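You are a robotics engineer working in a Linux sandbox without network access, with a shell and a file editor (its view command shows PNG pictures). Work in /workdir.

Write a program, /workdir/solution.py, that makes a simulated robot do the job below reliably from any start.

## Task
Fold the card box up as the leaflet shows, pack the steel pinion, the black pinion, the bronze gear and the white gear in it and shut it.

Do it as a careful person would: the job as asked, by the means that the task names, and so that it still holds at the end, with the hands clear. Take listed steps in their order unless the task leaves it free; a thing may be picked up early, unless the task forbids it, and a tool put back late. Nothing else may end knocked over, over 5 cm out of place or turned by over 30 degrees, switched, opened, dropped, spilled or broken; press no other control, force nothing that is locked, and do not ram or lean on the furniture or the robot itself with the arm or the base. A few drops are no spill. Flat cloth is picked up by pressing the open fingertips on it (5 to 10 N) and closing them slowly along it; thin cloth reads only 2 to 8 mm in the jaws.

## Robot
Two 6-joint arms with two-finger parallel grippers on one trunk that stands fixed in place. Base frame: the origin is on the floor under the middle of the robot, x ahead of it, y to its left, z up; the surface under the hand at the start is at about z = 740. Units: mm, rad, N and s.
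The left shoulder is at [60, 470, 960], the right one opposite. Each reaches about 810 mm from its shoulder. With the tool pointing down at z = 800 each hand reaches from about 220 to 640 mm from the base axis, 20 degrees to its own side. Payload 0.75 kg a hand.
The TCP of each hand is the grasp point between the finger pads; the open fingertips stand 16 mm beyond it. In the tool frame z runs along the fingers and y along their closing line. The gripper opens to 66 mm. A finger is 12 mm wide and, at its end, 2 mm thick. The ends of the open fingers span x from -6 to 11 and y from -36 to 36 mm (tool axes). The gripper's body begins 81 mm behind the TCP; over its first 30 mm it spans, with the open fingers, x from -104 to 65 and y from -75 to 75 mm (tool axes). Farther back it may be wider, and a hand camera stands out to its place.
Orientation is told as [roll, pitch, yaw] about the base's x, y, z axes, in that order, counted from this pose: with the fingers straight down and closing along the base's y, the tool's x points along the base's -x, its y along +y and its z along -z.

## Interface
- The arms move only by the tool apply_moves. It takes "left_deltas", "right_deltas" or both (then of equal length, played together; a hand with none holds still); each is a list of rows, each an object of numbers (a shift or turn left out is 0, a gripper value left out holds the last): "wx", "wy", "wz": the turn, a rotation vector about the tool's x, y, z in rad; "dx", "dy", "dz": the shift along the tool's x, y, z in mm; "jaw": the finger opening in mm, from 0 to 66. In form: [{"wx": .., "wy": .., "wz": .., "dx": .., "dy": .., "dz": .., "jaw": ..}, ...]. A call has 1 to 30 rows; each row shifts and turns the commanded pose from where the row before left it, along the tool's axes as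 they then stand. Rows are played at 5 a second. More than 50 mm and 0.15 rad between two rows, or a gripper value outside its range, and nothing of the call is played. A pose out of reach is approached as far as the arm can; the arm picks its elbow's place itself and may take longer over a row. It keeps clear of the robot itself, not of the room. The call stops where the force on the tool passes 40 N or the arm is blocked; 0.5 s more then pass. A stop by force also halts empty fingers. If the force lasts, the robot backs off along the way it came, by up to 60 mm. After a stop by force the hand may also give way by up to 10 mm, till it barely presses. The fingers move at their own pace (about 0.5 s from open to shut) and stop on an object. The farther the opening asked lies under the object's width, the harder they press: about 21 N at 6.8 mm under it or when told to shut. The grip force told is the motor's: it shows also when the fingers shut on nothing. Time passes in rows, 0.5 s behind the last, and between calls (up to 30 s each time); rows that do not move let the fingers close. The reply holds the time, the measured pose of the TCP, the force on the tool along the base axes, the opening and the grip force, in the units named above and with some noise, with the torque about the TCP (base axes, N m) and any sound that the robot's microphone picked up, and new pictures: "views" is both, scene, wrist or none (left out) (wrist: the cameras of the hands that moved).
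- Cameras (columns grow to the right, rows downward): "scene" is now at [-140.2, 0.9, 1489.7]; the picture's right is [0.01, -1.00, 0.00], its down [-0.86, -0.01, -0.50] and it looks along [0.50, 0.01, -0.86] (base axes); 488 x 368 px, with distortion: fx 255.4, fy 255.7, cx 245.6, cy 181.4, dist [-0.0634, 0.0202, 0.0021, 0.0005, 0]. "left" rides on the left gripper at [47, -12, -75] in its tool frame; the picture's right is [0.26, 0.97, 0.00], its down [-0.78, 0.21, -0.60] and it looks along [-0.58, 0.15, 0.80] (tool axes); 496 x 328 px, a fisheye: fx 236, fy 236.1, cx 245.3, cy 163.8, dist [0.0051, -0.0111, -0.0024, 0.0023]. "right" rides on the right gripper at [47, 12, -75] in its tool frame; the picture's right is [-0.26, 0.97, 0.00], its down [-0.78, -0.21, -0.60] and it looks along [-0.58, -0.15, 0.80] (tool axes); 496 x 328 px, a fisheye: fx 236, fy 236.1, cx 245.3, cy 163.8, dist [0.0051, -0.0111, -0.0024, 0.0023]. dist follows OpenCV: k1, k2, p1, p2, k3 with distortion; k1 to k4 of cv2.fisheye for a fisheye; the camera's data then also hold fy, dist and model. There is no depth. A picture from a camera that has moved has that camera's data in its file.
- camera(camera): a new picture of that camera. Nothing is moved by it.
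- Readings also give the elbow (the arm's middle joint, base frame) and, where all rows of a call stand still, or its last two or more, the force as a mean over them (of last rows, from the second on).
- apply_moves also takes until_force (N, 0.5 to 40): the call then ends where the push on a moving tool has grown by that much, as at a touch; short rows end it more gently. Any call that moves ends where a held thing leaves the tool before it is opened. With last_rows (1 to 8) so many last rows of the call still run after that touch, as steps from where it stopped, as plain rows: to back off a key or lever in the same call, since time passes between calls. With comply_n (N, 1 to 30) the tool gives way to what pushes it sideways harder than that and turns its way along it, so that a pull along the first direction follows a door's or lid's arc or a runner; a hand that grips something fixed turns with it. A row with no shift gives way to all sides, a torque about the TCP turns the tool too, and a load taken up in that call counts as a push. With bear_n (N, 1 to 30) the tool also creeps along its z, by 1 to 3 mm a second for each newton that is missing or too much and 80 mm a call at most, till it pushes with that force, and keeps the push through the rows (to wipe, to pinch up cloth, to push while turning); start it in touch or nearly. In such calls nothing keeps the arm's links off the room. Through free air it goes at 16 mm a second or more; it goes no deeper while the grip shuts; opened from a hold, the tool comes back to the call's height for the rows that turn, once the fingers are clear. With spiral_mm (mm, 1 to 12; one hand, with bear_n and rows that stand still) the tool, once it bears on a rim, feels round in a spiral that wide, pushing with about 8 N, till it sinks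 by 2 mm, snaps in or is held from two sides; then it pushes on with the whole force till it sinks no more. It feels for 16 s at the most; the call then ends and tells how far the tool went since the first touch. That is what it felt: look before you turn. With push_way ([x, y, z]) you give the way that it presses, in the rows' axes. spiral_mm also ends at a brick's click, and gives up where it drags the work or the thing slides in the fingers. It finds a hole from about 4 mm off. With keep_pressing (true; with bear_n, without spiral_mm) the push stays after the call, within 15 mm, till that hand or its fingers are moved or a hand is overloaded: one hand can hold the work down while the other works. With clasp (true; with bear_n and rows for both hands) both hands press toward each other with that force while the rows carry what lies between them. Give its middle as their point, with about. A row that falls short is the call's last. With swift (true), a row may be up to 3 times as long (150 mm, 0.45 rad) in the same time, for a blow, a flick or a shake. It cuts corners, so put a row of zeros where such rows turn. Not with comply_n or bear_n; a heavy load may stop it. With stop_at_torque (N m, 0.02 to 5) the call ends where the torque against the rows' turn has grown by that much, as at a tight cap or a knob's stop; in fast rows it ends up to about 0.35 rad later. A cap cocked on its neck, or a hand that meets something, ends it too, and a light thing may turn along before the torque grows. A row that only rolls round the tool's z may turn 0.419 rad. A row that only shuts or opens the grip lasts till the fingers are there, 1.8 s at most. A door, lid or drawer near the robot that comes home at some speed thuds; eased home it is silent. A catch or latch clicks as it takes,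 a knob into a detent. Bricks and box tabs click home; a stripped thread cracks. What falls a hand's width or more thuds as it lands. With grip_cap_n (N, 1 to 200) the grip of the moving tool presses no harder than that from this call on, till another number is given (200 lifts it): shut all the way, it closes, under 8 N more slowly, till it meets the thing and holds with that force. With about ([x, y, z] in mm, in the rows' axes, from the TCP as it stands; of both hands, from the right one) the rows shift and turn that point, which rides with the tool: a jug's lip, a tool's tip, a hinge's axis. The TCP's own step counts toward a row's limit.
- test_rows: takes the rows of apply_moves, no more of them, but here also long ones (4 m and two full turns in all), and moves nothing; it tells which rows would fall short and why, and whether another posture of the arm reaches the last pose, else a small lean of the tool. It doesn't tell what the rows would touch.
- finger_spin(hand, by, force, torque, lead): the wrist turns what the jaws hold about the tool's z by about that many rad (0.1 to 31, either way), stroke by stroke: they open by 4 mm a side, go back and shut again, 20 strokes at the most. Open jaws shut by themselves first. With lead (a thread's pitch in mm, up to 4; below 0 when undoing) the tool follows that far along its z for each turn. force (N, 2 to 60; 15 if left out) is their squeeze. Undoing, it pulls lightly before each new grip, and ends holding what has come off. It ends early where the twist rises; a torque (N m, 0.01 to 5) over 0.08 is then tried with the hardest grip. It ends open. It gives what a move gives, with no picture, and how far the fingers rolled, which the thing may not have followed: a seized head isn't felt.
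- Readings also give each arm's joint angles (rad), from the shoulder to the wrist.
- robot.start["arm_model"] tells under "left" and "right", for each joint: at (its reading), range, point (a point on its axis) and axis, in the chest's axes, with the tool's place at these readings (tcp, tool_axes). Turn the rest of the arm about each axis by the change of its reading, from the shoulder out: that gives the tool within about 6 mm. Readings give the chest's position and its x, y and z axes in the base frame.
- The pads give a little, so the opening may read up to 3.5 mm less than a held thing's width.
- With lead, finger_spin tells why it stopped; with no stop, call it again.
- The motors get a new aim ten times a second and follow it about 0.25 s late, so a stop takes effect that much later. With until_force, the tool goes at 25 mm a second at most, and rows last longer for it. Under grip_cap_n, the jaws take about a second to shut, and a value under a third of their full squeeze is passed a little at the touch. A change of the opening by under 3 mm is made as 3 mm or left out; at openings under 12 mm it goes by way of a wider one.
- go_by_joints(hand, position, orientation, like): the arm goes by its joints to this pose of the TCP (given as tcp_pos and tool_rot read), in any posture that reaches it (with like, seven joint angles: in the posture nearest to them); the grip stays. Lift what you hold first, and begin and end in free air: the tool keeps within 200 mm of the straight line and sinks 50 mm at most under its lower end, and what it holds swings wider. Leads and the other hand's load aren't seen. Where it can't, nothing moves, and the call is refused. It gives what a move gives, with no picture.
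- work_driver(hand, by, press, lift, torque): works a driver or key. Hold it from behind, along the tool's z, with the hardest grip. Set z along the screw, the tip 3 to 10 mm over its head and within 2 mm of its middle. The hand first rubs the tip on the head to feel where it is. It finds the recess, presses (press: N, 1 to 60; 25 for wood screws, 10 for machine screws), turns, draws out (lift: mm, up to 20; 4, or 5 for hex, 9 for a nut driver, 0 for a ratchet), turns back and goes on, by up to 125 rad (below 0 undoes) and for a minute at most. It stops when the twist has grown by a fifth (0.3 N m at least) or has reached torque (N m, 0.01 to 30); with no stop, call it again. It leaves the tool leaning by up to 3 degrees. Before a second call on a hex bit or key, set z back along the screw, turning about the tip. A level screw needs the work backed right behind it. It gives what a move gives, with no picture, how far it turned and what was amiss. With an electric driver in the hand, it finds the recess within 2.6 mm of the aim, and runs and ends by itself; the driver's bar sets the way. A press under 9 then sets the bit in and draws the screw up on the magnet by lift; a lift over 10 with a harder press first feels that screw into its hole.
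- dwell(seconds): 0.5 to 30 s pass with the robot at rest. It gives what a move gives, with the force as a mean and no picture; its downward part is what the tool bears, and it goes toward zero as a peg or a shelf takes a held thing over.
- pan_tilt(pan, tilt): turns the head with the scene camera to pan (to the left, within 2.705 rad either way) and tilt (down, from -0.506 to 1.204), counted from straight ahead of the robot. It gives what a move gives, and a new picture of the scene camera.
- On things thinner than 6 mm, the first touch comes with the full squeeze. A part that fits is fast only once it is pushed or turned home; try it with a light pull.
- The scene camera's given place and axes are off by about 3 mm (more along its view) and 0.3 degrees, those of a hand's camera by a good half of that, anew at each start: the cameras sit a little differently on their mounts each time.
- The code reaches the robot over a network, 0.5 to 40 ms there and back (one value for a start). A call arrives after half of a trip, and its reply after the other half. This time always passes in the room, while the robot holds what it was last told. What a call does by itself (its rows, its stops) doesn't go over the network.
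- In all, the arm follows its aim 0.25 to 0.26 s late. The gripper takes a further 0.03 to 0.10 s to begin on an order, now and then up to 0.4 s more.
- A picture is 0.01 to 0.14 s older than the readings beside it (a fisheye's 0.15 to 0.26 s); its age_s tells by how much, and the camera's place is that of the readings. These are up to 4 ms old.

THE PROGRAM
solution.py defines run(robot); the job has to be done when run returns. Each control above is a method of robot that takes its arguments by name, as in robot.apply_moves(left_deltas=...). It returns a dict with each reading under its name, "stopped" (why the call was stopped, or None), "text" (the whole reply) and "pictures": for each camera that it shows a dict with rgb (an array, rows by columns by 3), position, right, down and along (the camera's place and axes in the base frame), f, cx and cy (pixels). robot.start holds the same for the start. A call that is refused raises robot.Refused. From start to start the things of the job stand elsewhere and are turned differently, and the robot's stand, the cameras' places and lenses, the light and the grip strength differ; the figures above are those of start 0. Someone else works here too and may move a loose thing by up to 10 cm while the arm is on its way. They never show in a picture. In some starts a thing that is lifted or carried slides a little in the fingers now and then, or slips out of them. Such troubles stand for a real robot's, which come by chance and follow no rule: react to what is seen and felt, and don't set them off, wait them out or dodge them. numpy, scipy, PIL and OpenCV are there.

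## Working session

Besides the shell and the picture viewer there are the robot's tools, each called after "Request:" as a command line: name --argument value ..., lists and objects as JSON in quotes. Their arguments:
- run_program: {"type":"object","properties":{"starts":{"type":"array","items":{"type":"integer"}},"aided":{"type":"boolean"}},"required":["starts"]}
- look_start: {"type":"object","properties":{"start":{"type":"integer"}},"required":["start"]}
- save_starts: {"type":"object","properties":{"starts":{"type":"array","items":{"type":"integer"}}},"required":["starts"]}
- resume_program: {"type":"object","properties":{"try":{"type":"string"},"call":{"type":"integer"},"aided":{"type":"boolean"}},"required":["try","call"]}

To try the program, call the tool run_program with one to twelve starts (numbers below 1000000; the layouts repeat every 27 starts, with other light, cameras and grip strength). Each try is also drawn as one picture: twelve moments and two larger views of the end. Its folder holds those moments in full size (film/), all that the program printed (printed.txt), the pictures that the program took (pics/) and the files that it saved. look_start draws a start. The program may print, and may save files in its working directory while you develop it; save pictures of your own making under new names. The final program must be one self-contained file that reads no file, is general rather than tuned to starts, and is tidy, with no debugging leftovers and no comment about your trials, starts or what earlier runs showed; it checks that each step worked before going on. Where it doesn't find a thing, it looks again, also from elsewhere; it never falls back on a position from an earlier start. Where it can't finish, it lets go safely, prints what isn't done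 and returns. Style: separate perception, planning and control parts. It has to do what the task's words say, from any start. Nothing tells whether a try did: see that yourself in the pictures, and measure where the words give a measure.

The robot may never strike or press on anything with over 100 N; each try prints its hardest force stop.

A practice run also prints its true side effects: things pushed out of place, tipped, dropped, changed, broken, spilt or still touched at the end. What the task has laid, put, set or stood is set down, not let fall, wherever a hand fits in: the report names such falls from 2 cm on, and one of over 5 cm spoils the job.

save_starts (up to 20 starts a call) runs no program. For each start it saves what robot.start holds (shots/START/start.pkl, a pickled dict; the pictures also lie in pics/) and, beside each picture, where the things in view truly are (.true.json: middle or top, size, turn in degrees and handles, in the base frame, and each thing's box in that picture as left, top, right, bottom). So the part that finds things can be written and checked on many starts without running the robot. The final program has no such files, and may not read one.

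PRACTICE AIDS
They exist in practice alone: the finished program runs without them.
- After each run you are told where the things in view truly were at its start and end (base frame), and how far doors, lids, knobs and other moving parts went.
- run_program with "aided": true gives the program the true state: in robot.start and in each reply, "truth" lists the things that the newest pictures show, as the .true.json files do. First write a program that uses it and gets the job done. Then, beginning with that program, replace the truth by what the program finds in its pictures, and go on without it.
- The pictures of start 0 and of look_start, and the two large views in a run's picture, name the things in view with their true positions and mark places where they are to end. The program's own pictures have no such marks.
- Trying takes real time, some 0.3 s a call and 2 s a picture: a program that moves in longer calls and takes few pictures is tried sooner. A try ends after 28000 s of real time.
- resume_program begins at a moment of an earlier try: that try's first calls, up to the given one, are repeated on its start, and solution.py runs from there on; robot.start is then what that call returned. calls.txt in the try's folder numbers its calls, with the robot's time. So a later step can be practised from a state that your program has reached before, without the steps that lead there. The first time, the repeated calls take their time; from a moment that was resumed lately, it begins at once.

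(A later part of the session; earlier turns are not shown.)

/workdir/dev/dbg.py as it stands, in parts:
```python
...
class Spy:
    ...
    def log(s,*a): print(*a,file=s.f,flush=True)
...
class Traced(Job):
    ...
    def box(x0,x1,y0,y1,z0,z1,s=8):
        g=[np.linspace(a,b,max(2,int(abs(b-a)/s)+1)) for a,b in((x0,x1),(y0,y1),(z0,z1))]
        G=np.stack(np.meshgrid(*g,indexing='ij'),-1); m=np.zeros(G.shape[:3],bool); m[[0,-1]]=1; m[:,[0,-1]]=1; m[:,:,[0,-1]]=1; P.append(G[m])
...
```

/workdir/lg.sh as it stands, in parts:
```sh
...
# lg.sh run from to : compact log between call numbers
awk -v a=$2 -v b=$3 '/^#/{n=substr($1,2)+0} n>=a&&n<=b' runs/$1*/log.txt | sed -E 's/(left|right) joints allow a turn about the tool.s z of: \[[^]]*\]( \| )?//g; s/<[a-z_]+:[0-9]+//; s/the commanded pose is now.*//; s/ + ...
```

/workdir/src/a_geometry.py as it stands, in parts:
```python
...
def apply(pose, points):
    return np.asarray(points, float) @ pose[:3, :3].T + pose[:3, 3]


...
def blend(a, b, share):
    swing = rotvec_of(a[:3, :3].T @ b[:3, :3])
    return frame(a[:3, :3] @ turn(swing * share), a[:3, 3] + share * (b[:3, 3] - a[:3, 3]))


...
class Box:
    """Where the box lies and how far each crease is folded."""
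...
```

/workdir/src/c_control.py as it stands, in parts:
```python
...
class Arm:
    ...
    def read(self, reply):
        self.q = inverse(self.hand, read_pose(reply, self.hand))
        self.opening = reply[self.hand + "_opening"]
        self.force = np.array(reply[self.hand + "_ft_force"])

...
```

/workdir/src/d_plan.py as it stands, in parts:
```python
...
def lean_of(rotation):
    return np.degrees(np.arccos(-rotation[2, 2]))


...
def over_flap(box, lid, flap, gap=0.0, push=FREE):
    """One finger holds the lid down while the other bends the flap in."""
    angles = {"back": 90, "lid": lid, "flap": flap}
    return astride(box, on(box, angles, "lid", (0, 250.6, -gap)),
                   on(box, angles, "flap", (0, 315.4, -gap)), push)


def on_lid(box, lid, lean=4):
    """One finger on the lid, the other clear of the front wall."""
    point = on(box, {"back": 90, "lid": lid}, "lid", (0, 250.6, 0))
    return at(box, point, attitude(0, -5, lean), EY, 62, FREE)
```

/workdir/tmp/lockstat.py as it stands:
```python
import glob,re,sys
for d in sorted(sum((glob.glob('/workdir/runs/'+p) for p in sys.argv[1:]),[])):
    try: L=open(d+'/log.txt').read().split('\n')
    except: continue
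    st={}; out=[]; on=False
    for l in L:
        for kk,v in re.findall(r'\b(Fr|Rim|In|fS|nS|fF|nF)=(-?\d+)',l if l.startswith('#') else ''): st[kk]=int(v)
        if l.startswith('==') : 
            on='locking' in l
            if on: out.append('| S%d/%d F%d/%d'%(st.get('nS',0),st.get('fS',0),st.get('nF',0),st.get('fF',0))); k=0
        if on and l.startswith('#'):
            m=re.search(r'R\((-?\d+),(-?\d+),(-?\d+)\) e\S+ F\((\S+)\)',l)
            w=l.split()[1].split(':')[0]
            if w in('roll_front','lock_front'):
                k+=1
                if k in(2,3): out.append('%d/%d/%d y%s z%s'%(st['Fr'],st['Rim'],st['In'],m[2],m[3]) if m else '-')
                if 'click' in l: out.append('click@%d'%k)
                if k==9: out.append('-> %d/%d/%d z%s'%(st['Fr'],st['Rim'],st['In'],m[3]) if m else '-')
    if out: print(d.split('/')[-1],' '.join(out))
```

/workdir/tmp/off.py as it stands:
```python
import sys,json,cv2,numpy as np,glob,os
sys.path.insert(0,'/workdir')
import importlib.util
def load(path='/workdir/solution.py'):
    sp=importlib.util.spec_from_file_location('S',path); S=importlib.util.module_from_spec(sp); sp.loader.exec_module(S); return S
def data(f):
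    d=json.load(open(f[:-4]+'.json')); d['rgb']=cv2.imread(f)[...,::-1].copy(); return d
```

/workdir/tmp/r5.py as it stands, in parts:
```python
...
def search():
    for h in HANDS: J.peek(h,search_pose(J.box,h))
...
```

Request:
run_program --starts '[1033,1006,1016,1017,1010,1007,1001,1019]' --aided true

```text
start 1033: the program ran to its end; ended at 1248 s after 640 calls; force stops 0; side effects: none; picture: runs/082_start1033/film.png
truly, at the start (base frame, mm): card box middle [332.0, -46.0, 741.0], turned 11.0 degrees; steel pinion middle [472.0, 158.0, 749.0], turned 116.0 degrees; card box inside top [332.0, -44.0, 743.0], turned 11.0 degrees; black pinion middle [499.0, 48.0, 749.0], turned -167.0 degrees; bronze gear middle [491.0, -34.0, 749.0], turned -73.0 degrees; white gear middle [495.0, -233.0, 749.0], turned -177.0 degrees; card box front wall middle [354.0, -152.0, 741.0], turned to 0.0 degrees (shut 90.0, open 0.0); card box wall top middle [360.0, -181.0, 741.0], turned to 0.0 degrees (shut 90.0, open 0.0); card box inner wall middle [366.0, -210.0, 741.0], turned to 0.0 degrees (shut 90.0, open 0.0); card box left front ear middle [248.0, -172.0, 741.0], turned to -0.0 degrees (shut 90.0, open 0.0); card box back wall middle [311.0, 61.0, 741.0], turned to -0.0 degrees (shut 90.0, open 0.0); card box lid middle [291.0, 161.0, 741.0], turned to 0.0 degrees (shut 90.0, open 0.0); card box right back ear middle [417.0, 81.0, 742.0], turned to 0.0 degrees (shut 90.0, open 0.0); card box right lid wing middle [385.0, 184.0, 741.0], turned to 0.0 degrees (shut 90.0, open 0.0); card box left side middle [226.0, -67.0, 742.0], turned to -0.0 degrees (shut 90.0, open 0.0); card box right front ear middle [460.0, -130.0, 741.0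], turned to 0.0 degrees (shut 90.0, open 0.0)
truly, at the end (base frame, mm): steel pinion middle [297.0, 46.0, 752.0], turned 117.0 degrees
truly, parts that move: card box front wall turns from 90 (shut) to 0 (open) degrees: 0 at the start, -0.1 to 90.6 on the way, 89.5 at the end; card box wall top turns from 90 (shut) to 0 (open) degrees: 0 at the start, -0.2 to 97.8 on the way, 90.5 at the end; card box inner wall turns from 90 (shut) to 0 (open) degrees: 0 at the start, 0 to 100.7 on the way, 88.7 at the end; card box left front ear turns from 90 (shut) to 0 (open) degrees: -0 at the start, -68.3 to 147.2 on the way, 89.6 at the end; card box back wall turns from 90 (shut) to 0 (open) degrees: -0 at the start, -1.6 to 90.5 on the way, 87.6 at the end; card box lid turns from 90 (shut) to 0 (open) degrees: 0 at the start, -2.1 to 93 on the way, 93 at the end; card box right back ear turns from 90 (shut) to 0 (open) degrees: 0 at the start, -69.2 to 144.7 on the way, 89.5 at the end; card box right lid wing turns from 90 (shut) to 0 (open) degrees: 0 at the start, 0 to 152.6 on the way, 89.5 at the end
weak 0.65
DONE
calls 640 pics 88 t 1248 real 1345 {'the gears aside': 4, 'the front wall': 2, 'the gears': 4}

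start 1006: the program ran to its end; ended at 1194 s after 618 calls; force stops 0; side effects: none; picture: runs/082_start1006/film.png
truly, at the start (base frame, mm): card box middle [332.0, -46.0, 741.0], turned 11.0 degrees; steel pinion middle [472.0, 158.0, 749.0], turned 116.0 degrees; card box inside top [332.0, -44.0, 743.0], turned 11.0 degrees; black pinion middle [499.0, 48.0, 749.0], turned -167.0 degrees; bronze gear middle [491.0, -34.0, 749.0], turned -73.0 degrees; white gear middle [495.0, -233.0, 749.0], turned -177.0 degrees; card box lid middle [291.0, 161.0, 741.0], turned to 0.0 degrees (shut 90.0, open 0.0); card box right lid wing middle [385.0, 184.0, 741.0], turned to 0.0 degrees (shut 90.0, open 0.0); card box front wall middle [354.0, -152.0, 741.0], turned to 0.0 degrees (shut 90.0, open 0.0); card box back wall middle [311.0, 61.0, 741.0], turned to -0.0 degrees (shut 90.0, open 0.0); card box wall top middle [360.0, -181.0, 741.0], turned to 0.0 degrees (shut 90.0, open 0.0); card box left front ear middle [248.0, -172.0, 741.0], turned to -0.0 degrees (shut 90.0, open 0.0); card box inner wall middle [366.0, -210.0, 741.0], turned to 0.0 degrees (shut 90.0, open 0.0); card box right back ear middle [417.0, 81.0, 742.0], turned to 0.0 degrees (shut 90.0, open 0.0); card box lid flap middle [271.0, 258.0, 741.0], turned to 0.0 degrees (shut 90.0, open 0.0); card box left lid wing middle [194.0, 145.0, 741.0], turned to 0.0 degrees (shut 90.0, open 0.0)
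truly, at the end (base frame, mm): steel pinion middle [309.0, 39.0, 752.0], turned 116.0 degrees
truly, parts that move: card box lid turns from 90 (shut) to 0 (open) degrees: 0 at the start, -2.2 to 90.5 on the way, 90.4 at the end; card box right lid wing turns from 90 (shut) to 0 (open) degrees: 0 at the start, 0 to 151.7 on the way, 89.3 at the end; card box front wall turns from 90 (shut) to 0 (open) degrees: 0 at the start, -0.1 to 90.5 on the way, 89.5 at the end; card box back wall turns from 90 (shut) to 0 (open) degrees: -0 at the start, -1.2 to 90.6 on the way, 87.5 at the end; card box wall top turns from 90 (shut) to 0 (open) degrees: 0 at the start, -0.2 to 97.9 on the way, 88.3 at the end; card box left front ear turns from 90 (shut) to 0 (open) degrees: -0 at the start, -59 to 147 on the way, 89.6 at the end; card box inner wall turns from 90 (shut) to 0 (open) degrees: 0 at the start, 0 to 107.4 on the way, 90.9 at the end; card box right back ear turns from 90 (shut) to 0 (open) degrees: 0 at the start, -40.7 to 146.5 on the way, 89.5 at the end
weak 0.75
packing the gears: the gear is no longer there
DONE
calls 618 pics 86 t 1194 real 1253 {'the gears aside': 4, 'the front wall': 2, 'the gears': 5}

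start 1016: the program ran to its end; ended at 1246 s after 648 calls; force stops 0; side effects: none; picture: runs/082_start1016/film.png
truly, at the start (base frame, mm): card box middle [316.0, 78.0, 741.0], turned 33.0 degrees; steel pinion middle [522.0, 225.0, 749.0], turned -134.0 degrees; card box inside top [315.0, 79.0, 743.0], turned 33.0 degrees; black pinion middle [506.0, 82.0, 749.0], turned 122.0 degrees; bronze gear middle [513.0, -49.0, 749.0], turned -73.0 degrees; white gear middle [538.0, -154.0, 749.0], turned -90.0 degrees; card box left front ear middle [286.0, -71.0, 741.0], turned to -0.0 degrees (shut 90.0, open 0.0); card box inner wall middle [409.0, -62.0, 741.0], turned to -0.0 degrees (shut 90.0, open 0.0); card box wall top middle [392.0, -37.0, 741.0], turned to -0.0 degrees (shut 90.0, open 0.0); card box front wall middle [376.0, -12.0, 741.0], turned to -0.0 degrees (shut 90.0, open 0.0); card box right back ear middle [347.0, 227.0, 741.0], turned to 0.0 degrees (shut 90.0, open 0.0); card box right lid wing middle [279.0, 311.0, 741.0], turned to 0.0 degrees (shut 90.0, open 0.0); card box left side middle [226.0, 18.0, 741.0], turned to -0.0 degrees (shut 90.0, open 0.0); card box right side middle [407.0, 138.0, 741.0], turned to -0.0 degrees (shut 90.0, open 0.0); card box right front ear middle [466.0, 48.0, 741.0], turned to -0.0 degrees (shut 90.0, open 0.0); card box back wall middle [257.0, 168.0, 741.0], turned to -0.0 degrees (shut 90.0, open 0.0)
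truly, at the end (base frame, mm): black pinion middle [295.0, 31.0, 752.0], turned 126.0 degrees
truly, parts that move: card box left front ear turns from 90 (shut) to 0 (open) degrees: -0 at the start, -58.6 to 148.2 on the way, 89.6 at the end; card box inner wall turns from 90 (shut) to 0 (open) degrees: -0 at the start, -0 to 100.9 on the way, 89 at the end; card box wall top turns from 90 (shut) to 0 (open) degrees: -0 at the start, -0.4 to 97.8 on the way, 90.2 at the end; card box front wall turns from 90 (shut) to 0 (open) degrees: -0 at the start, -0.1 to 90.5 on the way, 89.5 at the end; card box right back ear turns from 90 (shut) to 0 (open) degrees: 0 at the start, -68.6 to 146.8 on the way, 89.5 at the end; card box right lid wing turns from 90 (shut) to 0 (open) degrees: 0 at the start, 0 to 150.5 on the way, 89.1 at the end; card box left side turns from 90 (shut) to 0 (open) degrees: -0 at the start, -0 to 154.8 on the way, 90.4 at the end; card box right side turns from 90 (shut) to 0 (open) degrees: -0 at the start, -0 to 157.6 on the way, 90.4 at the end
weak 0.75
packing the gears: stopped in row 5 (right hand): the held thing left the tool; the commanded pose is now the measured one
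DONE
calls 648 pics 90 t 1246 real 1300 {'the gears aside': 4, 'the front wall': 2, 'the gears': 5}

start 1017: the program ran to its end; ended at 1208 s after 630 calls; force stops 0; side effects: none; picture: runs/082_start1017/film.png
truly, at the start (base frame, mm): card box middle [269.0, -22.0, 741.0], turned -17.0 degrees; steel pinion middle [494.0, -222.0, 749.0], turned 72.0 degrees; card box inside top [269.0, -20.0, 743.0], turned -17.0 degrees; black pinion middle [507.0, 32.0, 749.0], turned -69.0 degrees; bronze gear middle [487.0, 114.0, 749.0], turned 65.0 degrees; white gear middle [456.0, -102.0, 749.0], turned 82.0 degrees; card box back wall middle [301.0, 82.0, 741.0], turned to -0.0 degrees (shut 90.0, open 0.0); card box left back ear middle [197.0, 113.0, 741.0], turned to 0.0 degrees (shut 90.0, open 0.0); card box right front ear middle [340.0, -157.0, 741.0], turned to -0.0 degrees (shut 90.0, open 0.0); card box lid middle [331.0, 180.0, 741.0], turned to 0.0 degrees (shut 90.0, open 0.0); card box right back ear middle [404.0, 49.0, 741.0], turned to 0.0 degrees (shut 90.0, open 0.0); card box left side middle [165.0, 10.0, 741.0], turned to -0.0 degrees (shut 90.0, open 0.0); card box front wall middle [237.0, -125.0, 741.0], turned to -0.0 degrees (shut 90.0, open 0.0); card box wall top middle [228.0, -154.0, 741.0], turned to -0.0 degrees (shut 90.0, open 0.0); card box left lid wing middle [239.0, 212.0, 741.0], turned to 0.0 degrees (shut 90.0, open 0.0); card box inner wall middle [219.0, -182.0, 741.0], turned to -0.0 degrees (shut 90.0, open 0.0)
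truly, at the end (base frame, mm): bronze gear middle [295.0, 49.0, 752.0], turned 65.0 degrees
truly, parts that move: card box back wall turns from 90 (shut) to 0 (open) degrees: -0 at the start, -0.1 to 90.6 on the way, 87.7 at the end; card box left back ear turns from 90 (shut) to 0 (open) degrees: 0 at the start, -57.3 to 147.5 on the way, 89.5 at the end; card box right front ear turns from 90 (shut) to 0 (open) degrees: -0 at the start, -70.4 to 146.8 on the way, 89.6 at the end; card box lid turns from 90 (shut) to 0 (open) degrees: 0 at the start, -1.8 to 93.1 on the way, 93.1 at the end; card box right back ear turns from 90 (shut) to 0 (open) degrees: 0 at the start, -70.4 to 147.1 on the way, 89.5 at the end; card box left side turns from 90 (shut) to 0 (open) degrees: -0 at the start, -0 to 154.4 on the way, 90.3 at the end; card box front wall turns from 90 (shut) to 0 (open) degrees: -0 at the start, -0.1 to 90.5 on the way, 89.5 at the end; card box wall top turns from 90 (shut) to 0 (open) degrees: -0 at the start, -0.1 to 97.1 on the way, 88.9 at the end
setting the gears aside: stopped in row 8 (right hand): the held thing left the tool; the commanded pose is now the measured one
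weak 0.65
DONE
calls 630 pics 86 t 1208 real 1323 {'the gears aside': 4, 'the front wall': 2, 'the gears': 4}

start 1010: the program ran to its end; ended at 1233 s after 639 calls; force stops 0; side effects: none; picture: runs/082_start1010/film.png
truly, at the start (base frame, mm): card box middle [342.0, -103.0, 741.0], turned 9.0 degrees; steel pinion middle [508.0, 215.0, 749.0], turned -77.0 degrees; card box inside top [342.0, -101.0, 743.0], turned 9.0 degrees; black pinion middle [473.0, 148.0, 749.0], turned -107.0 degrees; bronze gear middle [500.0, -1.0, 749.0], turned -25.0 degrees; white gear middle [521.0, -77.0, 749.0], turned 4.0 degrees; card box lid middle [308.0, 105.0, 741.0], turned to 0.0 degrees (shut 90.0, open 0.0); card box right lid wing middle [403.0, 125.0, 741.0], turned to 0.0 degrees (shut 90.0, open 0.0); card box front wall middle [360.0, -210.0, 741.0], turned to -0.0 degrees (shut 90.0, open 0.0); card box left side middle [235.0, -121.0, 741.0], turned to -0.0 degrees (shut 90.0, open 0.0); card box lid flap middle [291.0, 202.0, 741.0], turned to 0.0 degrees (shut 90.0, open 0.0); card box wall top middle [365.0, -239.0, 741.0], turned to -0.0 degrees (shut 90.0, open 0.0); card box left front ear middle [253.0, -227.0, 741.0], turned to -0.0 degrees (shut 90.0, open 0.0); card box back wall middle [324.0, 4.0, 741.0], turned to -0.0 degrees (shut 90.0, open 0.0); card box right side middle [449.0, -85.0, 741.0], turned to -0.0 degrees (shut 90.0, open 0.0); card box left lid wing middle [211.0, 93.0, 741.0], turned to 0.0 degrees (shut 90.0, open 0.0)
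truly, at the end (base frame, mm): steel pinion middle [302.0, 46.0, 752.0], turned -76.0 degrees
truly, parts that move: card box lid turns from 90 (shut) to 0 (open) degrees: 0 at the start, -1.3 to 91.7 on the way, 91.7 at the end; card box right lid wing turns from 90 (shut) to 0 (open) degrees: 0 at the start, 0 to 150.8 on the way, 89.5 at the end; card box front wall turns from 90 (shut) to 0 (open) degrees: -0 at the start, -0.1 to 90.5 on the way, 89.5 at the end; card box left side turns from 90 (shut) to 0 (open) degrees: -0 at the start, -0 to 156.7 on the way, 90.1 at the end; card box lid flap turns from 90 (shut) to 0 (open) degrees: 0 at the start, -37.8 to 116.5 on the way, 87.9 at the end; card box wall top turns from 90 (shut) to 0 (open) degrees: -0 at the start, -0.2 to 97.3 on the way, 88.9 at the end; card box left front ear turns from 90 (shut) to 0 (open) degrees: -0 at the start, -64.4 to 146.8 on the way, 89.6 at the end; card box back wall turns from 90 (shut) to 0 (open) degrees: -0 at the start, -1.7 to 90.5 on the way, 87.6 at the end
weak 0.75
packing the gears: no gear is in the fingers
DONE
calls 639 pics 88 t 1233 real 1335 {'the gears aside': 4, 'the front wall': 2, 'the gears': 5}

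start 1007: the program ran to its end; ended at 1192 s after 618 calls; force stops 0; side effects: none; picture: runs/082_start1007/film.png
truly, at the start (base frame, mm): card box middle [297.0, -62.0, 741.0], turned 2.0 degrees; steel pinion middle [549.0, 44.0, 749.0], turned -165.0 degrees; card box inside top [297.0, -60.0, 743.0], turned 2.0 degrees; black pinion middle [475.0, 0.0, 749.0], turned 10.0 degrees; bronze gear middle [437.0, -301.0, 749.0], turned 117.0 degrees; white gear middle [511.0, -140.0, 749.0], turned 42.0 degrees; card box right back ear middle [400.0, 50.0, 741.0], turned to 0.0 degrees (shut 90.0, open 0.0); card box back wall middle [292.0, 47.0, 741.0], turned to -0.0 degrees (shut 90.0, open 0.0); card box right side middle [405.0, -57.0, 741.0], turned to -0.0 degrees (shut 90.0, open 0.0); card box right lid wing middle [385.0, 157.0, 741.0], turned to 0.0 degrees (shut 90.0, open 0.0); card box lid middle [288.0, 149.0, 741.0], turned to 0.0 degrees (shut 90.0, open 0.0); card box left back ear middle [185.0, 41.0, 741.0], turned to 0.0 degrees (shut 90.0, open 0.0); card box left lid wing middle [191.0, 149.0, 741.0], turned to 0.0 degrees (shut 90.0, open 0.0); card box inner wall middle [304.0, -229.0, 741.0], turned to -0.0 degrees (shut 90.0, open 0.0); card box left side middle [189.0, -66.0, 741.0], turned to -0.0 degrees (shut 90.0, open 0.0); card box wall top middle [303.0, -200.0, 741.0], turned to -0.0 degrees (shut 90.0, open 0.0)
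truly, at the end (base frame, mm): steel pinion middle [297.0, 47.0, 752.0], turned -168.0 degrees
truly, parts that move: card box right back ear turns from 90 (shut) to 0 (open) degrees: 0 at the start, -70.3 to 147.1 on the way, 89.5 at the end; card box back wall turns from 90 (shut) to 0 (open) degrees: -0 at the start, -0.8 to 90.5 on the way, 87.6 at the end; card box right side turns from 90 (shut) to 0 (open) degrees: -0 at the start, -0 to 158.5 on the way, 90.6 at the end; card box right lid wing turns from 90 (shut) to 0 (open) degrees: 0 at the start, 0 to 151.3 on the way, 89.6 at the end; card box lid turns from 90 (shut) to 0 (open) degrees: 0 at the start, -2.1 to 92.6 on the way, 92.6 at the end; card box left back ear turns from 90 (shut) to 0 (open) degrees: 0 at the start, -68 to 147.2 on the way, 86.7 at the end; card box left lid wing turns from 90 (shut) to 0 (open) degrees: 0 at the start, -0.1 to 151.3 on the way, 89.7 at the end; card box inner wall turns from 90 (shut) to 0 (open) degrees: -0 at the start, -0 to 101.2 on the way, 89.2 at the end
weak 0.55
packing the gears: the gear is no longer there
DONE
calls 618 pics 86 t 1192 real 1284 {'the gears aside': 4, 'the front wall': 2, 'the gears': 5}

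start 1001: the program ran to its end; ended at 1205 s after 629 calls; force stops 0; side effects: none; picture: runs/082_start1001/film.png
truly, at the start (base frame, mm): card box middle [268.0, 33.0, 741.0], turned 21.0 degrees; steel pinion middle [494.0, 300.0, 749.0], turned -160.0 degrees; card box inside top [268.0, 35.0, 743.0], turned 21.0 degrees; black pinion middle [488.0, 176.0, 749.0], turned 0.0 degrees; bronze gear middle [506.0, 25.0, 749.0], turned 29.0 degrees; white gear middle [505.0, -100.0, 749.0], turned -116.0 degrees; card box front wall middle [307.0, -68.0, 741.0], turned to -0.0 degrees (shut 90.0, open 0.0); card box wall top middle [318.0, -96.0, 741.0], turned to -0.0 degrees (shut 90.0, open 0.0); card box right front ear middle [408.0, -28.0, 741.0], turned to -0.0 degrees (shut 90.0, open 0.0); card box inner wall middle [328.0, -123.0, 741.0], turned to -0.0 degrees (shut 90.0, open 0.0); card box right side middle [369.0, 72.0, 741.0], turned to -0.0 degrees (shut 90.0, open 0.0); card box left front ear middle [206.0, -106.0, 741.0], turned to -0.0 degrees (shut 90.0, open 0.0); card box right lid wing middle [282.0, 269.0, 741.0], turned to 0.0 degrees (shut 90.0, open 0.0); card box right back ear middle [330.0, 173.0, 741.0], turned to 0.0 degrees (shut 90.0, open 0.0); card box left side middle [167.0, -6.0, 741.0], turned to -0.0 degrees (shut 90.0, open 0.0); card box back wall middle [229.0, 134.0, 741.0], turned to -0.0 degrees (shut 90.0, open 0.0)
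truly, at the end (base frame, mm): black pinion middle [296.0, -8.0, 752.0], turned 0.0 degrees
truly, parts that move: card box front wall turns from 90 (shut) to 0 (open) degrees: -0 at the start, -0.1 to 90.5 on the way, 89.5 at the end; card box wall top turns from 90 (shut) to 0 (open) degrees: -0 at the start, -0.2 to 97.8 on the way, 90.6 at the end; card box right front ear turns from 90 (shut) to 0 (open) degrees: -0 at the start, -70.3 to 146.7 on the way, 89.6 at the end; card box inner wall turns from 90 (shut) to 0 (open) degrees: -0 at the start, -0 to 103.2 on the way, 88.6 at the end; card box right side turns from 90 (shut) to 0 (open) degrees: -0 at the start, -0 to 158.6 on the way, 90.5 at the end; card box left front ear turns from 90 (shut) to 0 (open) degrees: -0 at the start, -57.2 to 147.3 on the way, 89.6 at the end; card box right lid wing turns from 90 (shut) to 0 (open) degrees: 0 at the start, 0 to 150.1 on the way, 89.3 at the end; card box right back ear turns from 90 (shut) to 0 (open) degrees: 0 at the start, -70.3 to 147.1 on the way, 89.5 at the end
weak 0.65
DONE
calls 629 pics 86 t 1205 real 1253 {'the gears aside': 4, 'the front wall': 2, 'the gears': 4}

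start 1019: the program ran to its end; ended at 1174 s after 604 calls; force stops 0; side effects: none; picture: runs/082_start1019/film.png
truly, at the start (base frame, mm): card box middle [339.0, -81.0, 741.0], turned 1.0 degrees; steel pinion middle [497.0, 198.0, 749.0], turned 14.0 degrees; card box inside top [339.0, -79.0, 743.0], turned 1.0 degrees; black pinion middle [498.0, 93.0, 749.0], turned -64.0 degrees; bronze gear middle [505.0, -22.0, 749.0], turned -8.0 degrees; white gear middle [534.0, -116.0, 749.0], turned -58.0 degrees; card box front wall middle [341.0, -189.0, 741.0], turned to -0.0 degrees (shut 90.0, open 0.0); card box wall top middle [341.0, -219.0, 741.0], turned to -0.0 degrees (shut 90.0, open 0.0); card box right front ear middle [449.0, -186.0, 741.0], turned to -0.0 degrees (shut 90.0, open 0.0); card box inner wall middle [342.0, -248.0, 741.0], turned to -0.0 degrees (shut 90.0, open 0.0); card box right side middle [447.0, -79.0, 741.0], turned to -0.0 degrees (shut 90.0, open 0.0); card box left front ear middle [233.0, -190.0, 741.0], turned to -0.0 degrees (shut 90.0, open 0.0); card box lid middle [336.0, 131.0, 741.0], turned to 0.0 degrees (shut 90.0, open 0.0); card box lid flap middle [334.0, 229.0, 741.0], turned to 0.0 degrees (shut 90.0, open 0.0); card box left lid wing middle [238.0, 132.0, 741.0], turned to 0.0 degrees (shut 90.0, open 0.0); card box left side middle [231.0, -82.0, 741.0], turned to -0.0 degrees (shut 90.0, open 0.0)
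truly, at the end (base frame, mm): steel pinion middle [295.0, 49.0, 752.0], turned 14.0 degrees
truly, parts that move: card box front wall turns from 90 (shut) to 0 (open) degrees: -0 at the start, -0.1 to 90.5 on the way, 89.5 at the end; card box wall top turns from 90 (shut) to 0 (open) degrees: -0 at the start, -0.2 to 97.6 on the way, 90.8 at the end; card box right front ear turns from 90 (shut) to 0 (open) degrees: -0 at the start, -68.7 to 146.6 on the way, 89.6 at the end; card box inner wall turns from 90 (shut) to 0 (open) degrees: -0 at the start, -0 to 100.2 on the way, 88.4 at the end; card box right side turns from 90 (shut) to 0 (open) degrees: -0 at the start, -0 to 158.1 on the way, 90.4 at the end; card box left front ear turns from 90 (shut) to 0 (open) degrees: -0 at the start, -62.4 to 146.7 on the way, 89.6 at the end; card box lid turns from 90 (shut) to 0 (open) degrees: 0 at the start, -2.1 to 91.6 on the way, 91.6 at the end; card box lid flap turns from 90 (shut) to 0 (open) degrees: 0 at the start, -37.2 to 123.6 on the way, 88 at the end
weak 0.65
DONE
calls 604 pics 84 t 1174 real 1224 {'the gears aside': 4, 'the front wall': 2, 'the gears': 4}
```

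```bash
cd /workdir; rm -rf bak/src_082; cp -r src bak/src_082; python3 tmp/lockstat.py '082*'; for d in runs/082_*; do echo $(basename $d) $(grep LOOK $d/log.txt | tail -1 | cut -c1-150); done; cat tmp/o2.py; (cd tmp; python3 o2.py '082_*' 2>&1 | tail -12); python3 - <<'E'
import cv2,glob,os,numpy as np
ims=[]
for d in sorted(glob.glob('/workdir/runs/082_*')):
    fs=sorted(glob.glob(d+'/pics/*_scene.png'))
    a=cv2.imread(fs[3]); b=cv2.imread(fs[-1]); c=cv2.imread(fs[-3])
    ga,gb=(cv2.cvtColor(x,cv2.COLOR_BGR2GRAY) for x in (a,b))
    im=np.vstack([np.dstack([gb,gb,ga])[50:170,130:360],c[150:250,130:360],b[150:250,130:360]]); im=cv2.resize(im,None,fx=1.5,fy=1.5,interpolation=cv2.INTER_CUBIC)
    cv2.putText(im,os.path.basename(d),(3,12),0,0.4,(0,255,255),1); ims.append(im)
cv2.imwrite('/workdir/tmp/m2.png',np.vstack([np.hstack(ims[r*4:r*4+4]) for r in range(len(ims)//4)]))
E
```

```text
082_start1001 | S85/90 F87/87 90/98/44 y-78 z11 50/57/53 y-78 z65 | S90/90 F89/89 80/54/73 y-80 z32 87/72/75 y-79 z8 click@5
082_start1006 | S88/85 F87/86 90/98/46 y-78 z10 90/70/107 y-78 z65 | S90/90 F90/90 90/70/107 y-82 z6 90/76/102 y-79 z65 click@4
082_start1007 | S88/87 F87/86 90/97/47 y-79 z10 49/59/52 y-79 z65 | S90/90 F87/87 79/54/71 y-79 z33 87/73/74 y-80 z9 click@5
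082_start1010 | S85/87 F87/87 90/97/48 y-80 z11 52/53/60 y-77 z66 | S90/90 F87/87 86/49/92 y-84 z22 86/67/81 y-79 z8 click@5
082_start1016 | S86/90 F87/87 90/98/46 y-78 z11 52/59/55 y-76 z63 -> 49/60/61 z58 | S90/90 F88/87 80/50/78 y-78 z32 87/71/76 y-79 z7 click@5
082_start1017 | S88/88 F87/86 90/97/44 y-76 z11 50/59/50 y-76 z66 | S90/90 F87/87 81/54/75 y-81 z30 87/75/71 y-78 z7 click@7 -> 90/85/95 z56
082_start1019 | S87/88 F87/86 90/98/43 y-77 z11 52/59/50 y-75 z67 | S90/90 F89/89 79/52/73 y-80 z32 87/74/71 y-79 z9 click@7 -> 90/90/89 z56
082_start1033 | S85/88 F86/86 90/98/45 y-78 z10 52/60/51 y-78 z65 | S90/90 F88/88 80/53/74 y-82 z32 87/74/74 y-79 z8 click@6 -> 90/91/88 z56
082_start1001 LOOK (332,15,-0.1) err(0.2,1.2,-0.2) Fr=90 Rim=90 In=90 Bk=87 Lid=93 Fl=87 fS=92 fW=88 fB=89 fF=83[-7?] nS=91 nW=88 nB=87 nF=83[-7?]
082_start1006 LOOK (336,2,-1.2) err(0.1,-1.2,-0.7) Fr=90 Rim=89 In=90 Bk=87 Lid=91 Fl=87 fS=90 fW=88 fB=90 fF=83[-6?] nS=90 nW=88 nB=87 nF=83[-6?]
082_start1007 LOOK (331,13,-1.0) err(1.6,-1.7,-0.8) Fr=90 Rim=90 In=90 Bk=87 Lid=93 Fl=87 fS=93 fW=88 fB=89 fF=84[-6?] nS=90 nW=88 nB=87 nF=84[-5?]
082_start1010 LOOK (333,11,-0.8) err(0.5,-0.4,-0.0) Fr=90 Rim=90 In=90 Bk=87 Lid=92 Fl=87 fS=91 fW=88 fB=88 fF=84[-4?] nS=87[-4] nW=88 nB=87 nF=87
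082_start1016 LOOK (330,-1,2.2) err(-0.4,0.2,-0.0) Fr=90 Rim=89 In=90 Bk=87 Lid=92 Fl=87 fS=91 fW=88 fB=92 fF=83[-7?] nS=91 nW=88 nB=87 nF=87
082_start1017 LOOK (332,12,-0.2) err(0.8,-1.5,0.2) Fr=90 Rim=90 In=90 Bk=87 Lid=93 Fl=87 fS=93 fW=88 fB=90 fF=84[-6?] nS=90 nW=88 nB=87 nF=86[-3?]
082_start1019 LOOK (330,12,-0.1) err(-0.2,-0.6,-0.0) Fr=90 Rim=90 In=90 Bk=87 Lid=93 Fl=87 fS=92 fW=88 fB=90 fF=84[-6?] nS=91 nW=88 nB=87 nF=84[-6?]
082_start1033 LOOK (329,16,0.0) err(0.3,-0.8,-0.3) Fr=90 Rim=90 In=90 Bk=87 Lid=93 Fl=87 fS=92 fW=88 fB=88 fF=84[-6?] nS=86[-4] nW=88 nB=87 nF=86[-4?]
from off import *
from multiprocessing import Pool
import pickle
S=load()
ang={'near side':90,'far side':90,'near front ear':88,'far front ear':88,'near back ear':86,'far back ear':86,'front':90,'rim':90,'inner':90,'back':40,'lid':8,'near wing':89,'far wing':89,'flap':61}
def one(run):
    P=run+'/pics/'
    fs=sorted(glob.glob(P+'*.png'))
    names=[os.path.basename(f)[:-4] for f in fs]
    # packing: scene pictures directly followed by a hand picture, late in the run
    idx=[i for i in range(len(fs)-1) if 'scene' in names[i]]
    late=[]
    for i in reversed(idx[:-2]):
        late.append(i)
        if 'scene' in names[i+1] and len(late)>1: late.pop(); break
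    late=late[::-1]
    g=S.red_gain(data([f for f in fs if 'scene' in f][1])['rgb'])
    box=S.Box(S.WORK['lid'],ang); out=[]; rec=[]
    for k,i in enumerate(late):
        v=S.View(data(fs[i]),g,'scene')
        b0=box
        box,agree=S.find_box([v],box,{'back':40,'lid':8,'flap':61} if k==0 else {})
        gs=[S.apply(np.linalg.inv(box.pose),(*x,740))[:2] for x in S.find_gears(v,box)]
        ins=[x for x in gs if np.abs(x).max()<80]
        mv=np.linalg.norm(box.place[:2]-b0.place[:2]) if k else 0
        out.append('%d+%d%s'%(len(ins),len(gs)-len(ins),'(mv%.0f)'%mv if mv>2.5 else ''))
        rec.append((fs[i],g,box.place,box.angles,gs))
    return os.path.basename(run)+' '+' '.join(out)+'  '+' '.join('(%d,%d)'%tuple(x) for x in ins),rec
if __name__=='__main__':
    runs=sorted(sum([glob.glob('/workdir/runs/'+a) for a in sys.argv[1:]],[]))
    allrec=[]
    with Pool(4) as p:
        for line,rec in p.imap(one,runs): print(line,flush=True); allrec+=rec
    pickle.dump(allrec,open('/workdir/tmp/packrec.pkl','wb'))
082_start1001 4+0  (37,-23) (-31,35) (-34,-20) (26,35)
082_start1006 4+0  (38,-26) (-28,37) (37,33) (-34,-27)
082_start1007 4+0  (33,-21) (-32,34) (31,33) (-35,-23)
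082_start1010 4+0  (39,-23) (-28,34) (37,37) (-36,-22)
082_start1016 4+0  (38,34) (-31,-21) (-33,32) (30,-23)
082_start1017 4+0  (34,-23) (-30,-22) (29,35) (-37,33)
082_start1019 4+0  (-28,-29) (-29,36) (36,38) (31,-26)
082_start1033 4+0  (36,-24) (-29,32) (31,35) (-36,-24)
```

View /workdir/tmp/m2.png

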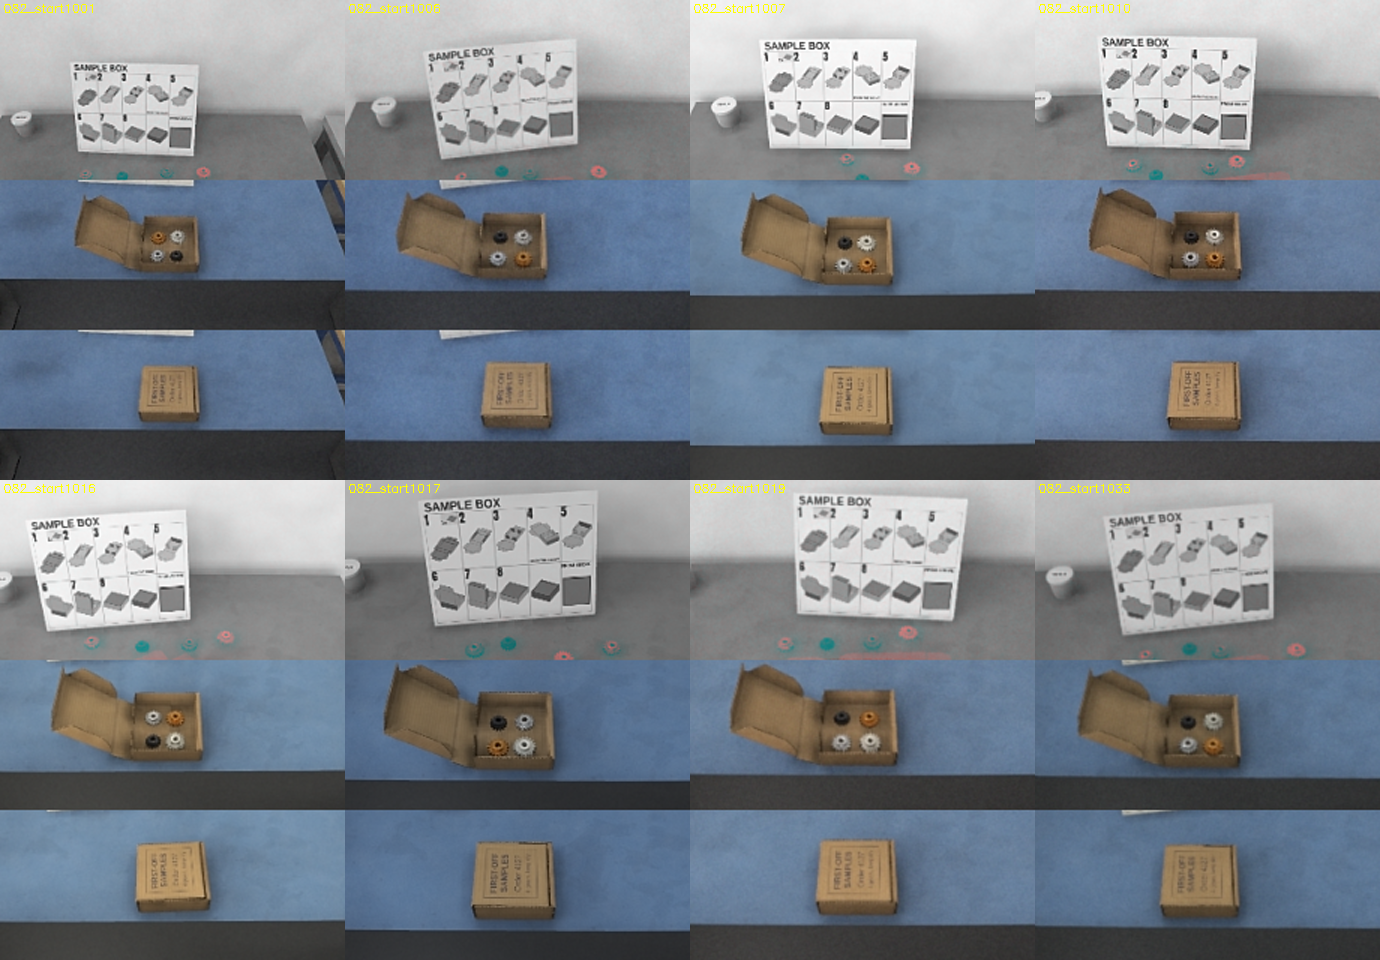

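```bash
cd /workdir; for s in 1006 1007; do grep -B4 -A0 "no longer" runs/082_start$s/log.txt | sed -E 's/<[a-z_]+:[0-9]+//' | cut -c1-150; done; echo; n=$(grep -n "shutting" runs/082_start1016/log.txt | head -1 | cut -d: -f1); sed -n "$n,+20p" runs/082_start1016/log.txt | sed -E 's/<[a-z_]+:[0-9]+//' | cut -c1-150; python3 - <<'E'
import pickle,glob,numpy as np
for pat in ('067_*','076_*','082_*'):
    o=[]
    for d in sorted(glob.glob('/workdir/runs/'+pat)):
        J=pickle.load(open(d+'/joints.pkl','rb'))
        f=[np.linalg.norm(j['force']) for j in J if any(w in j['where'] for w in('lower_lid','tuck_flap','shut'))]
        o.append('%.0f'%max(f) if f else '-')
    print(pat,' '.join(o))
E
```

```text
#508 look:1251 pic scene  
   LOOK (334,15,-0.5) err(0.8,-1.1,-1.0) Fr=88 Rim=90 In=90 Bk=34 Lid=1 Fl=63 fS=90 fW=92 fB=89[+3?] fF=83[-7?] nS=90 nW=89 nB=87 nF=83[-6?] 
#509 pick:1350  L(208,366,73) e(-3,0,-2) F(3,-1,4) j66 bl(500,423,749,0) 
#510 pick:1350 pic left  
!!  the gear is no longer there
   LOOK (330,14,-0.6) err(1.6,-0.6,-0.4) Fr=89 Rim=90 In=90 Bk=32 Lid=8 Fl=62 fS=92 fW=92 fB=89 fF=84[-6?] nS=90 nW=89 nB=87 nF=85[-5?] 
== 525 t1029 packing the gears
#526 pick:1350  L(211,366,71) e(-1,0,-4) F(-9,2,2) j66 bl(474,435,749,0) 
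#527 pick:1350 pic left  
!!  the gear is no longer there

== 619 t1182 shutting the lid
#620 approach:1269  L(-2,313,112) e(0,1,-4) F(-8,0,4) j55 R(0,-117,77) e(-1,-2,-3) F(-6,-4,4) j0  
#621 approach:1270 pic scene  
#622 lower_lid:1769  L(-2,254,81) e(-1,1,-2) F(-4,2,4) j55 R(-1,-85,40) e(-1,-2,-2) F(-7,-7,4) j0  
#623 lower_lid:1769  L(0,250,85) e(2,-1,2) F(0,0,-6) j55 R(0,-85,41) e(0,0,-1) F(-7,-8,4) j0 box(330,16,0,0) st(364,49,752,0) bl(297,48,752,0) br(363,
#624 lower_lid:1769  L(-1,252,82) e(0,0,-1) F(0,-1,4) j55  
#625 lower_lid:1770  L(0,85,69) e(2,2,-4) F(-4,7,6) j55 Bk=90 Lid=18 fB=90 
#626 lower_lid:1772  L(0,68,64) e(1,3,-2) F(-7,18,9) j56 R(1,-84,42) e(1,2,0) F(2,-6,-5) j0 Lid=41 
#627 lower_lid:1772  L(0,66,61) e(1,2,-4) F(1,11,-7) j56 R(1,-84,43) e(1,2,1) F(2,-7,-4) j0 Lid=49 fB=92 
#628 lower_lid:1772  L(0,64,59) e(1,2,-3) F(0,11,-7) j56 R(1,-84,43) e(1,2,1) F(1,-7,-4) j0 Lid=56 
#629 lower_lid:1772  L(0,62,57) e(1,1,-3) F(0,11,-5) j56 R(1,-84,43) e(1,2,1) F(2,-7,-5) j0 Lid=62 
#630 lower_lid:1775  L(0,62,57) e(0,2,-3) F(2,-1,4) j55 R(0,-127,70) e(0,1,0) F(6,5,-6) j0 Rim=90 
#631 tuck_flap:1781  R(1,-56,111) e(1,-3,-3) F(2,1,2) j66 fB=90 
#632 tuck_flap:1781  R(0,-52,116) e(0,1,2) F(-8,-12,-1) j66  
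#633 tuck_flap:1783  R(-1,-53,105) e(-1,0,-1) F(9,15,-2) j57 Lid=65 
#634 tuck_flap:1785  R(-2,-41,101) e(-2,1,1) F(9,8,-1) j37 Bk=88 Lid=68 Fl=113 
#635 tuck_flap:1785  R(-3,-48,70) e(-2,2,0) F(2,-1,4) j37 Lid=82 Fl=109 
#636 tuck_flap:1786  R(-1,-48,69) e(-1,1,-1) F(-7,-9,2) j62 box(328,-1,2,0) Lid=85 Fl=92 st(362,34,752,0) bl(295,31,752,0) br(363,-23,752,0) wh(296,-2
#637 shut:1798  R(-2,-49,59) e(-2,2,5) F(2,4,17) j62 Lid=91 Fl=89 
#638 shut:1799  L(2,82,55) e(-1,3,-6) F(1,0,-3) j55 R(-2,-49,59) e(-2,2,5) F(4,6,9) j62  
#639 shut:1799 dwell L(2,80,56) e(-1,2,-4) F(2,-1,-2) j55 R(-2,-49,59) e(-1,1,5) F(2,3,7) j62  
067_* 23 23 29 20 36 32 31 32 35 36 33 32
076_* 19 20 22 22
082_* 23 20 21 20 21 22 25 17
```

```bash
cd /workdir; python3 - <<'E'
import re,glob
for pat in ('069_*','070_*','072_*','076_*','082_*'):
    o=[]
    for d in sorted(glob.glob('/workdir/runs/'+pat)):
        L=open(d+'/log.txt').read().split('\n'); i=[k for k,l in enumerate(L) if l.startswith('==') and 'shutting' in l]
        if not i: continue
        P=lambda l:[float(x) for x in re.search(r'LOOK \((\S+?)\)',l)[1].split(',')]
        a=P([l for l in L[:i[-1]] if 'LOOK' in l][-1]); b=P([l for l in L[i[-1]:] if 'LOOK' in l][0])
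        t=[l for l in L[i[-1]:] if 'tuck_flap' in l]; m=re.search(r'R(\(\S+\)) e(\S+)',t[-2]) if len(t)>1 else None
        o.append('%s dy%.0f %s'%(d[-4:],b[1]-a[1],m[2] if m else ''))
    print(pat,' | '.join(o))
E
python3 - <<'E'
import sys; sys.path.insert(0,'/workdir/tmp')
from off import *
S=load(); ang={n:90 for n in S.PANELS if n!='floor'}; box=S.Box((0,0,0),ang); inv=np.linalg.inv(box.pose)
st=[S.over_flap(box,64,118),S.over_flap(box,72,118),S.over_flap(box,78,114),S.on_lid(box,78,22),S.on_lid(box,82),S.on_lid(box,90)]
for a,b in zip(st,st[1:]):
    for s in (0,.33,.67):
        T=inv@S.blend(a.pose,b.pose,s); j=a.jaw+s*(b.jaw-a.jaw)
        print(round(j),[S.apply(T,(S.TIP_X,k*j/2,S.TIP))[1:].round() for k in (1,-1)],'lean %.0f'%S.lean_of(T[:3,:3]))
    print()
E
```

```text
37 [array([-22., 107.]), array([-56.,  94.])] lean 22
37 [array([-24., 102.]), array([-58.,  87.])] lean 24
37 [array([-26.,  97.]), array([-59.,  80.])] lean 27

37 [array([-28.,  92.]), array([-60.,  74.])] lean 30
37 [array([-29.,  88.]), array([-61.,  69.])] lean 31
38 [array([-31.,  84.]), array([-63.,  64.])] lean 33

38 [array([-32.,  80.]), array([-64.,  59.])] lean 34
46 [array([-32.,  81.]), array([-72.,  57.])] lean 30
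54 [array([-32.,  81.]), array([-81.,  57.])] lean 26

62 [array([-32.,  80.]), array([-89.,  57.])] lean 23
62 [array([-32.,  77.]), array([-91.,  60.])] lean 17
62 [array([-32.,  75.]), array([-93.,  64.])] lean 11

62 [array([-33.,  72.]), array([-95.,  68.])] lean 6
62 [array([-34.,  67.]), array([-95.,  62.])] lean 6
62 [array([-34.,  61.]), array([-96.,  57.])] lean 6
Traceback (most recent call last):
  File "<stdin>", line 8, in <module>
IndexError: list index out of range
```

```bash
cd /workdir; python3 - <<'E'
import re,glob
for pat in ('069_*','070_*','072_*','076_*','082_*'):
    o=[]
    for d in sorted(glob.glob('/workdir/runs/'+pat)):
      try:
        L=open(d+'/log.txt').read().split('\n'); i=[k for k,l in enumerate(L) if l.startswith('==') and 'shutting' in l]
        P=lambda l:[float(x) for x in re.search(r'LOOK \((\S+?)\)',l)[1].split(',')]
        a=P([l for l in L[:i[-1]] if 'LOOK' in l][-1]); b=P([l for l in L[i[-1]:] if 'LOOK' in l][0])
        t=[l for l in L[i[-1]:] if 'tuck_flap' in l]; m=re.search(r'R(\(\S+\)) e(\S+)',t[-2]) if len(t)>1 else None
        o.append('%s dy%.0f %s'%(d[-4:],b[1]-a[1],m[2] if m else ''))
      except IndexError: pass
    print(pat,' | '.join(o))
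E
for s in 1006 1017; do grep "tuck_flap\|shut:" runs/082_start$s/log.txt | tail -6 | sed -E 's/<[a-z_]+:[0-9]+//' | cut -c1-130; done
```

```text
069_* t335 dy-14 (-2,4,0) | t336 dy-1  | t337 dy4 (-2,4,1) | t338 dy0 (-2,5,1) | t339 dy-9 (-4,4,0) | t342 dy-1  | t343 dy-12 (-1,3,-1) | t344 dy-1 
070_* t340 dy-18 (0,2,2) | t341 dy3 (-3,3,2) | t345 dy-1 (-1,5,3) | t346 dy-14 (-2,1,1) | t347 dy-13 (-4,3,1) | t348 dy-3 (-2,3,0)
072_* 1002 dy0 (-3,3,2) | 1003 dy6 (-3,3,3) | 1005 dy-11 (-2,3,1) | 1010 dy0 (-4,1,3)
076_* 1007 dy-4 (-3,3,0) | 1016 dy-16 (-2,2,-2) | 1019 dy-3 (-4,4,1) | rt30 dy0 (-2,4,1)
082_* 1001 dy1 (-2,3,-0) | 1006 dy-13 (0,5,-0) | 1007 dy0 (-3,1,1) | 1010 dy-1 (-1,4,3) | 1016 dy-15 (-2,2,0) | 1017 dy-2 (0,4,1) | 1019 dy0 (-1,4,5) | 1033 dy3 (-2,4,1)
#605 tuck_flap:1785  R(-2,-47,69) e(0,5,-0) F(2,0,5) j39 Lid=82 Fl=111 
#606 tuck_flap:1786  R(-1,-49,69) e(1,3,-1) F(-8,-10,3) j62 box(338,1,-1,0) Bk=87 Lid=85 Fl=92 st(308,39,752,0) bl(373,34,752,0) b
#607 shut:1798  R(-1,-50,58) e(1,4,4) F(2,6,16) j62 Lid=90 Fl=89 
#608 shut:1799  L(-5,78,57) e(-2,2,-3) F(-4,3,-2) j55 R(-1,-49,58) e(1,4,4) F(-1,1,6) j62  
#609 shut:1799 dwell L(-4,77,59) e(-1,1,-1) F(0,0,-2) j55 R(-1,-50,58) e(1,4,4) F(-2,-1,4) j62  
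#610 shut:1801  L(-5,134,110) e(0,-2,-0) F(7,-6,-6) j55  
#617 tuck_flap:1785  R(-1,-46,70) e(0,4,1) F(3,1,4) j38 Lid=80 Fl=114 
#618 tuck_flap:1786  R(1,-61,70) e(2,2,-0) F(-7,-10,2) j63 box(329,15,0,0) Lid=85 Fl=92 st(361,-9,752,0) bl(359,50,752,0) br(295,4
#619 shut:1798  R(1,-64,52) e(1,1,-2) F(1,2,5) j63 Lid=93 Fl=87 
#620 shut:1799  L(-2,67,56) e(-1,3,-4) F(-2,3,-1) j55 R(1,-64,52) e(1,0,-2) F(-1,-1,-2) j63  
#621 shut:1799 dwell L(-2,66,58) e(0,1,-2) F(0,1,-2) j55 R(2,-64,52) e(1,0,-2) F(2,3,0) j63  
#622 shut:1801  L(-1,121,110) e(1,-3,-1) F(7,-6,-5) j55  
```

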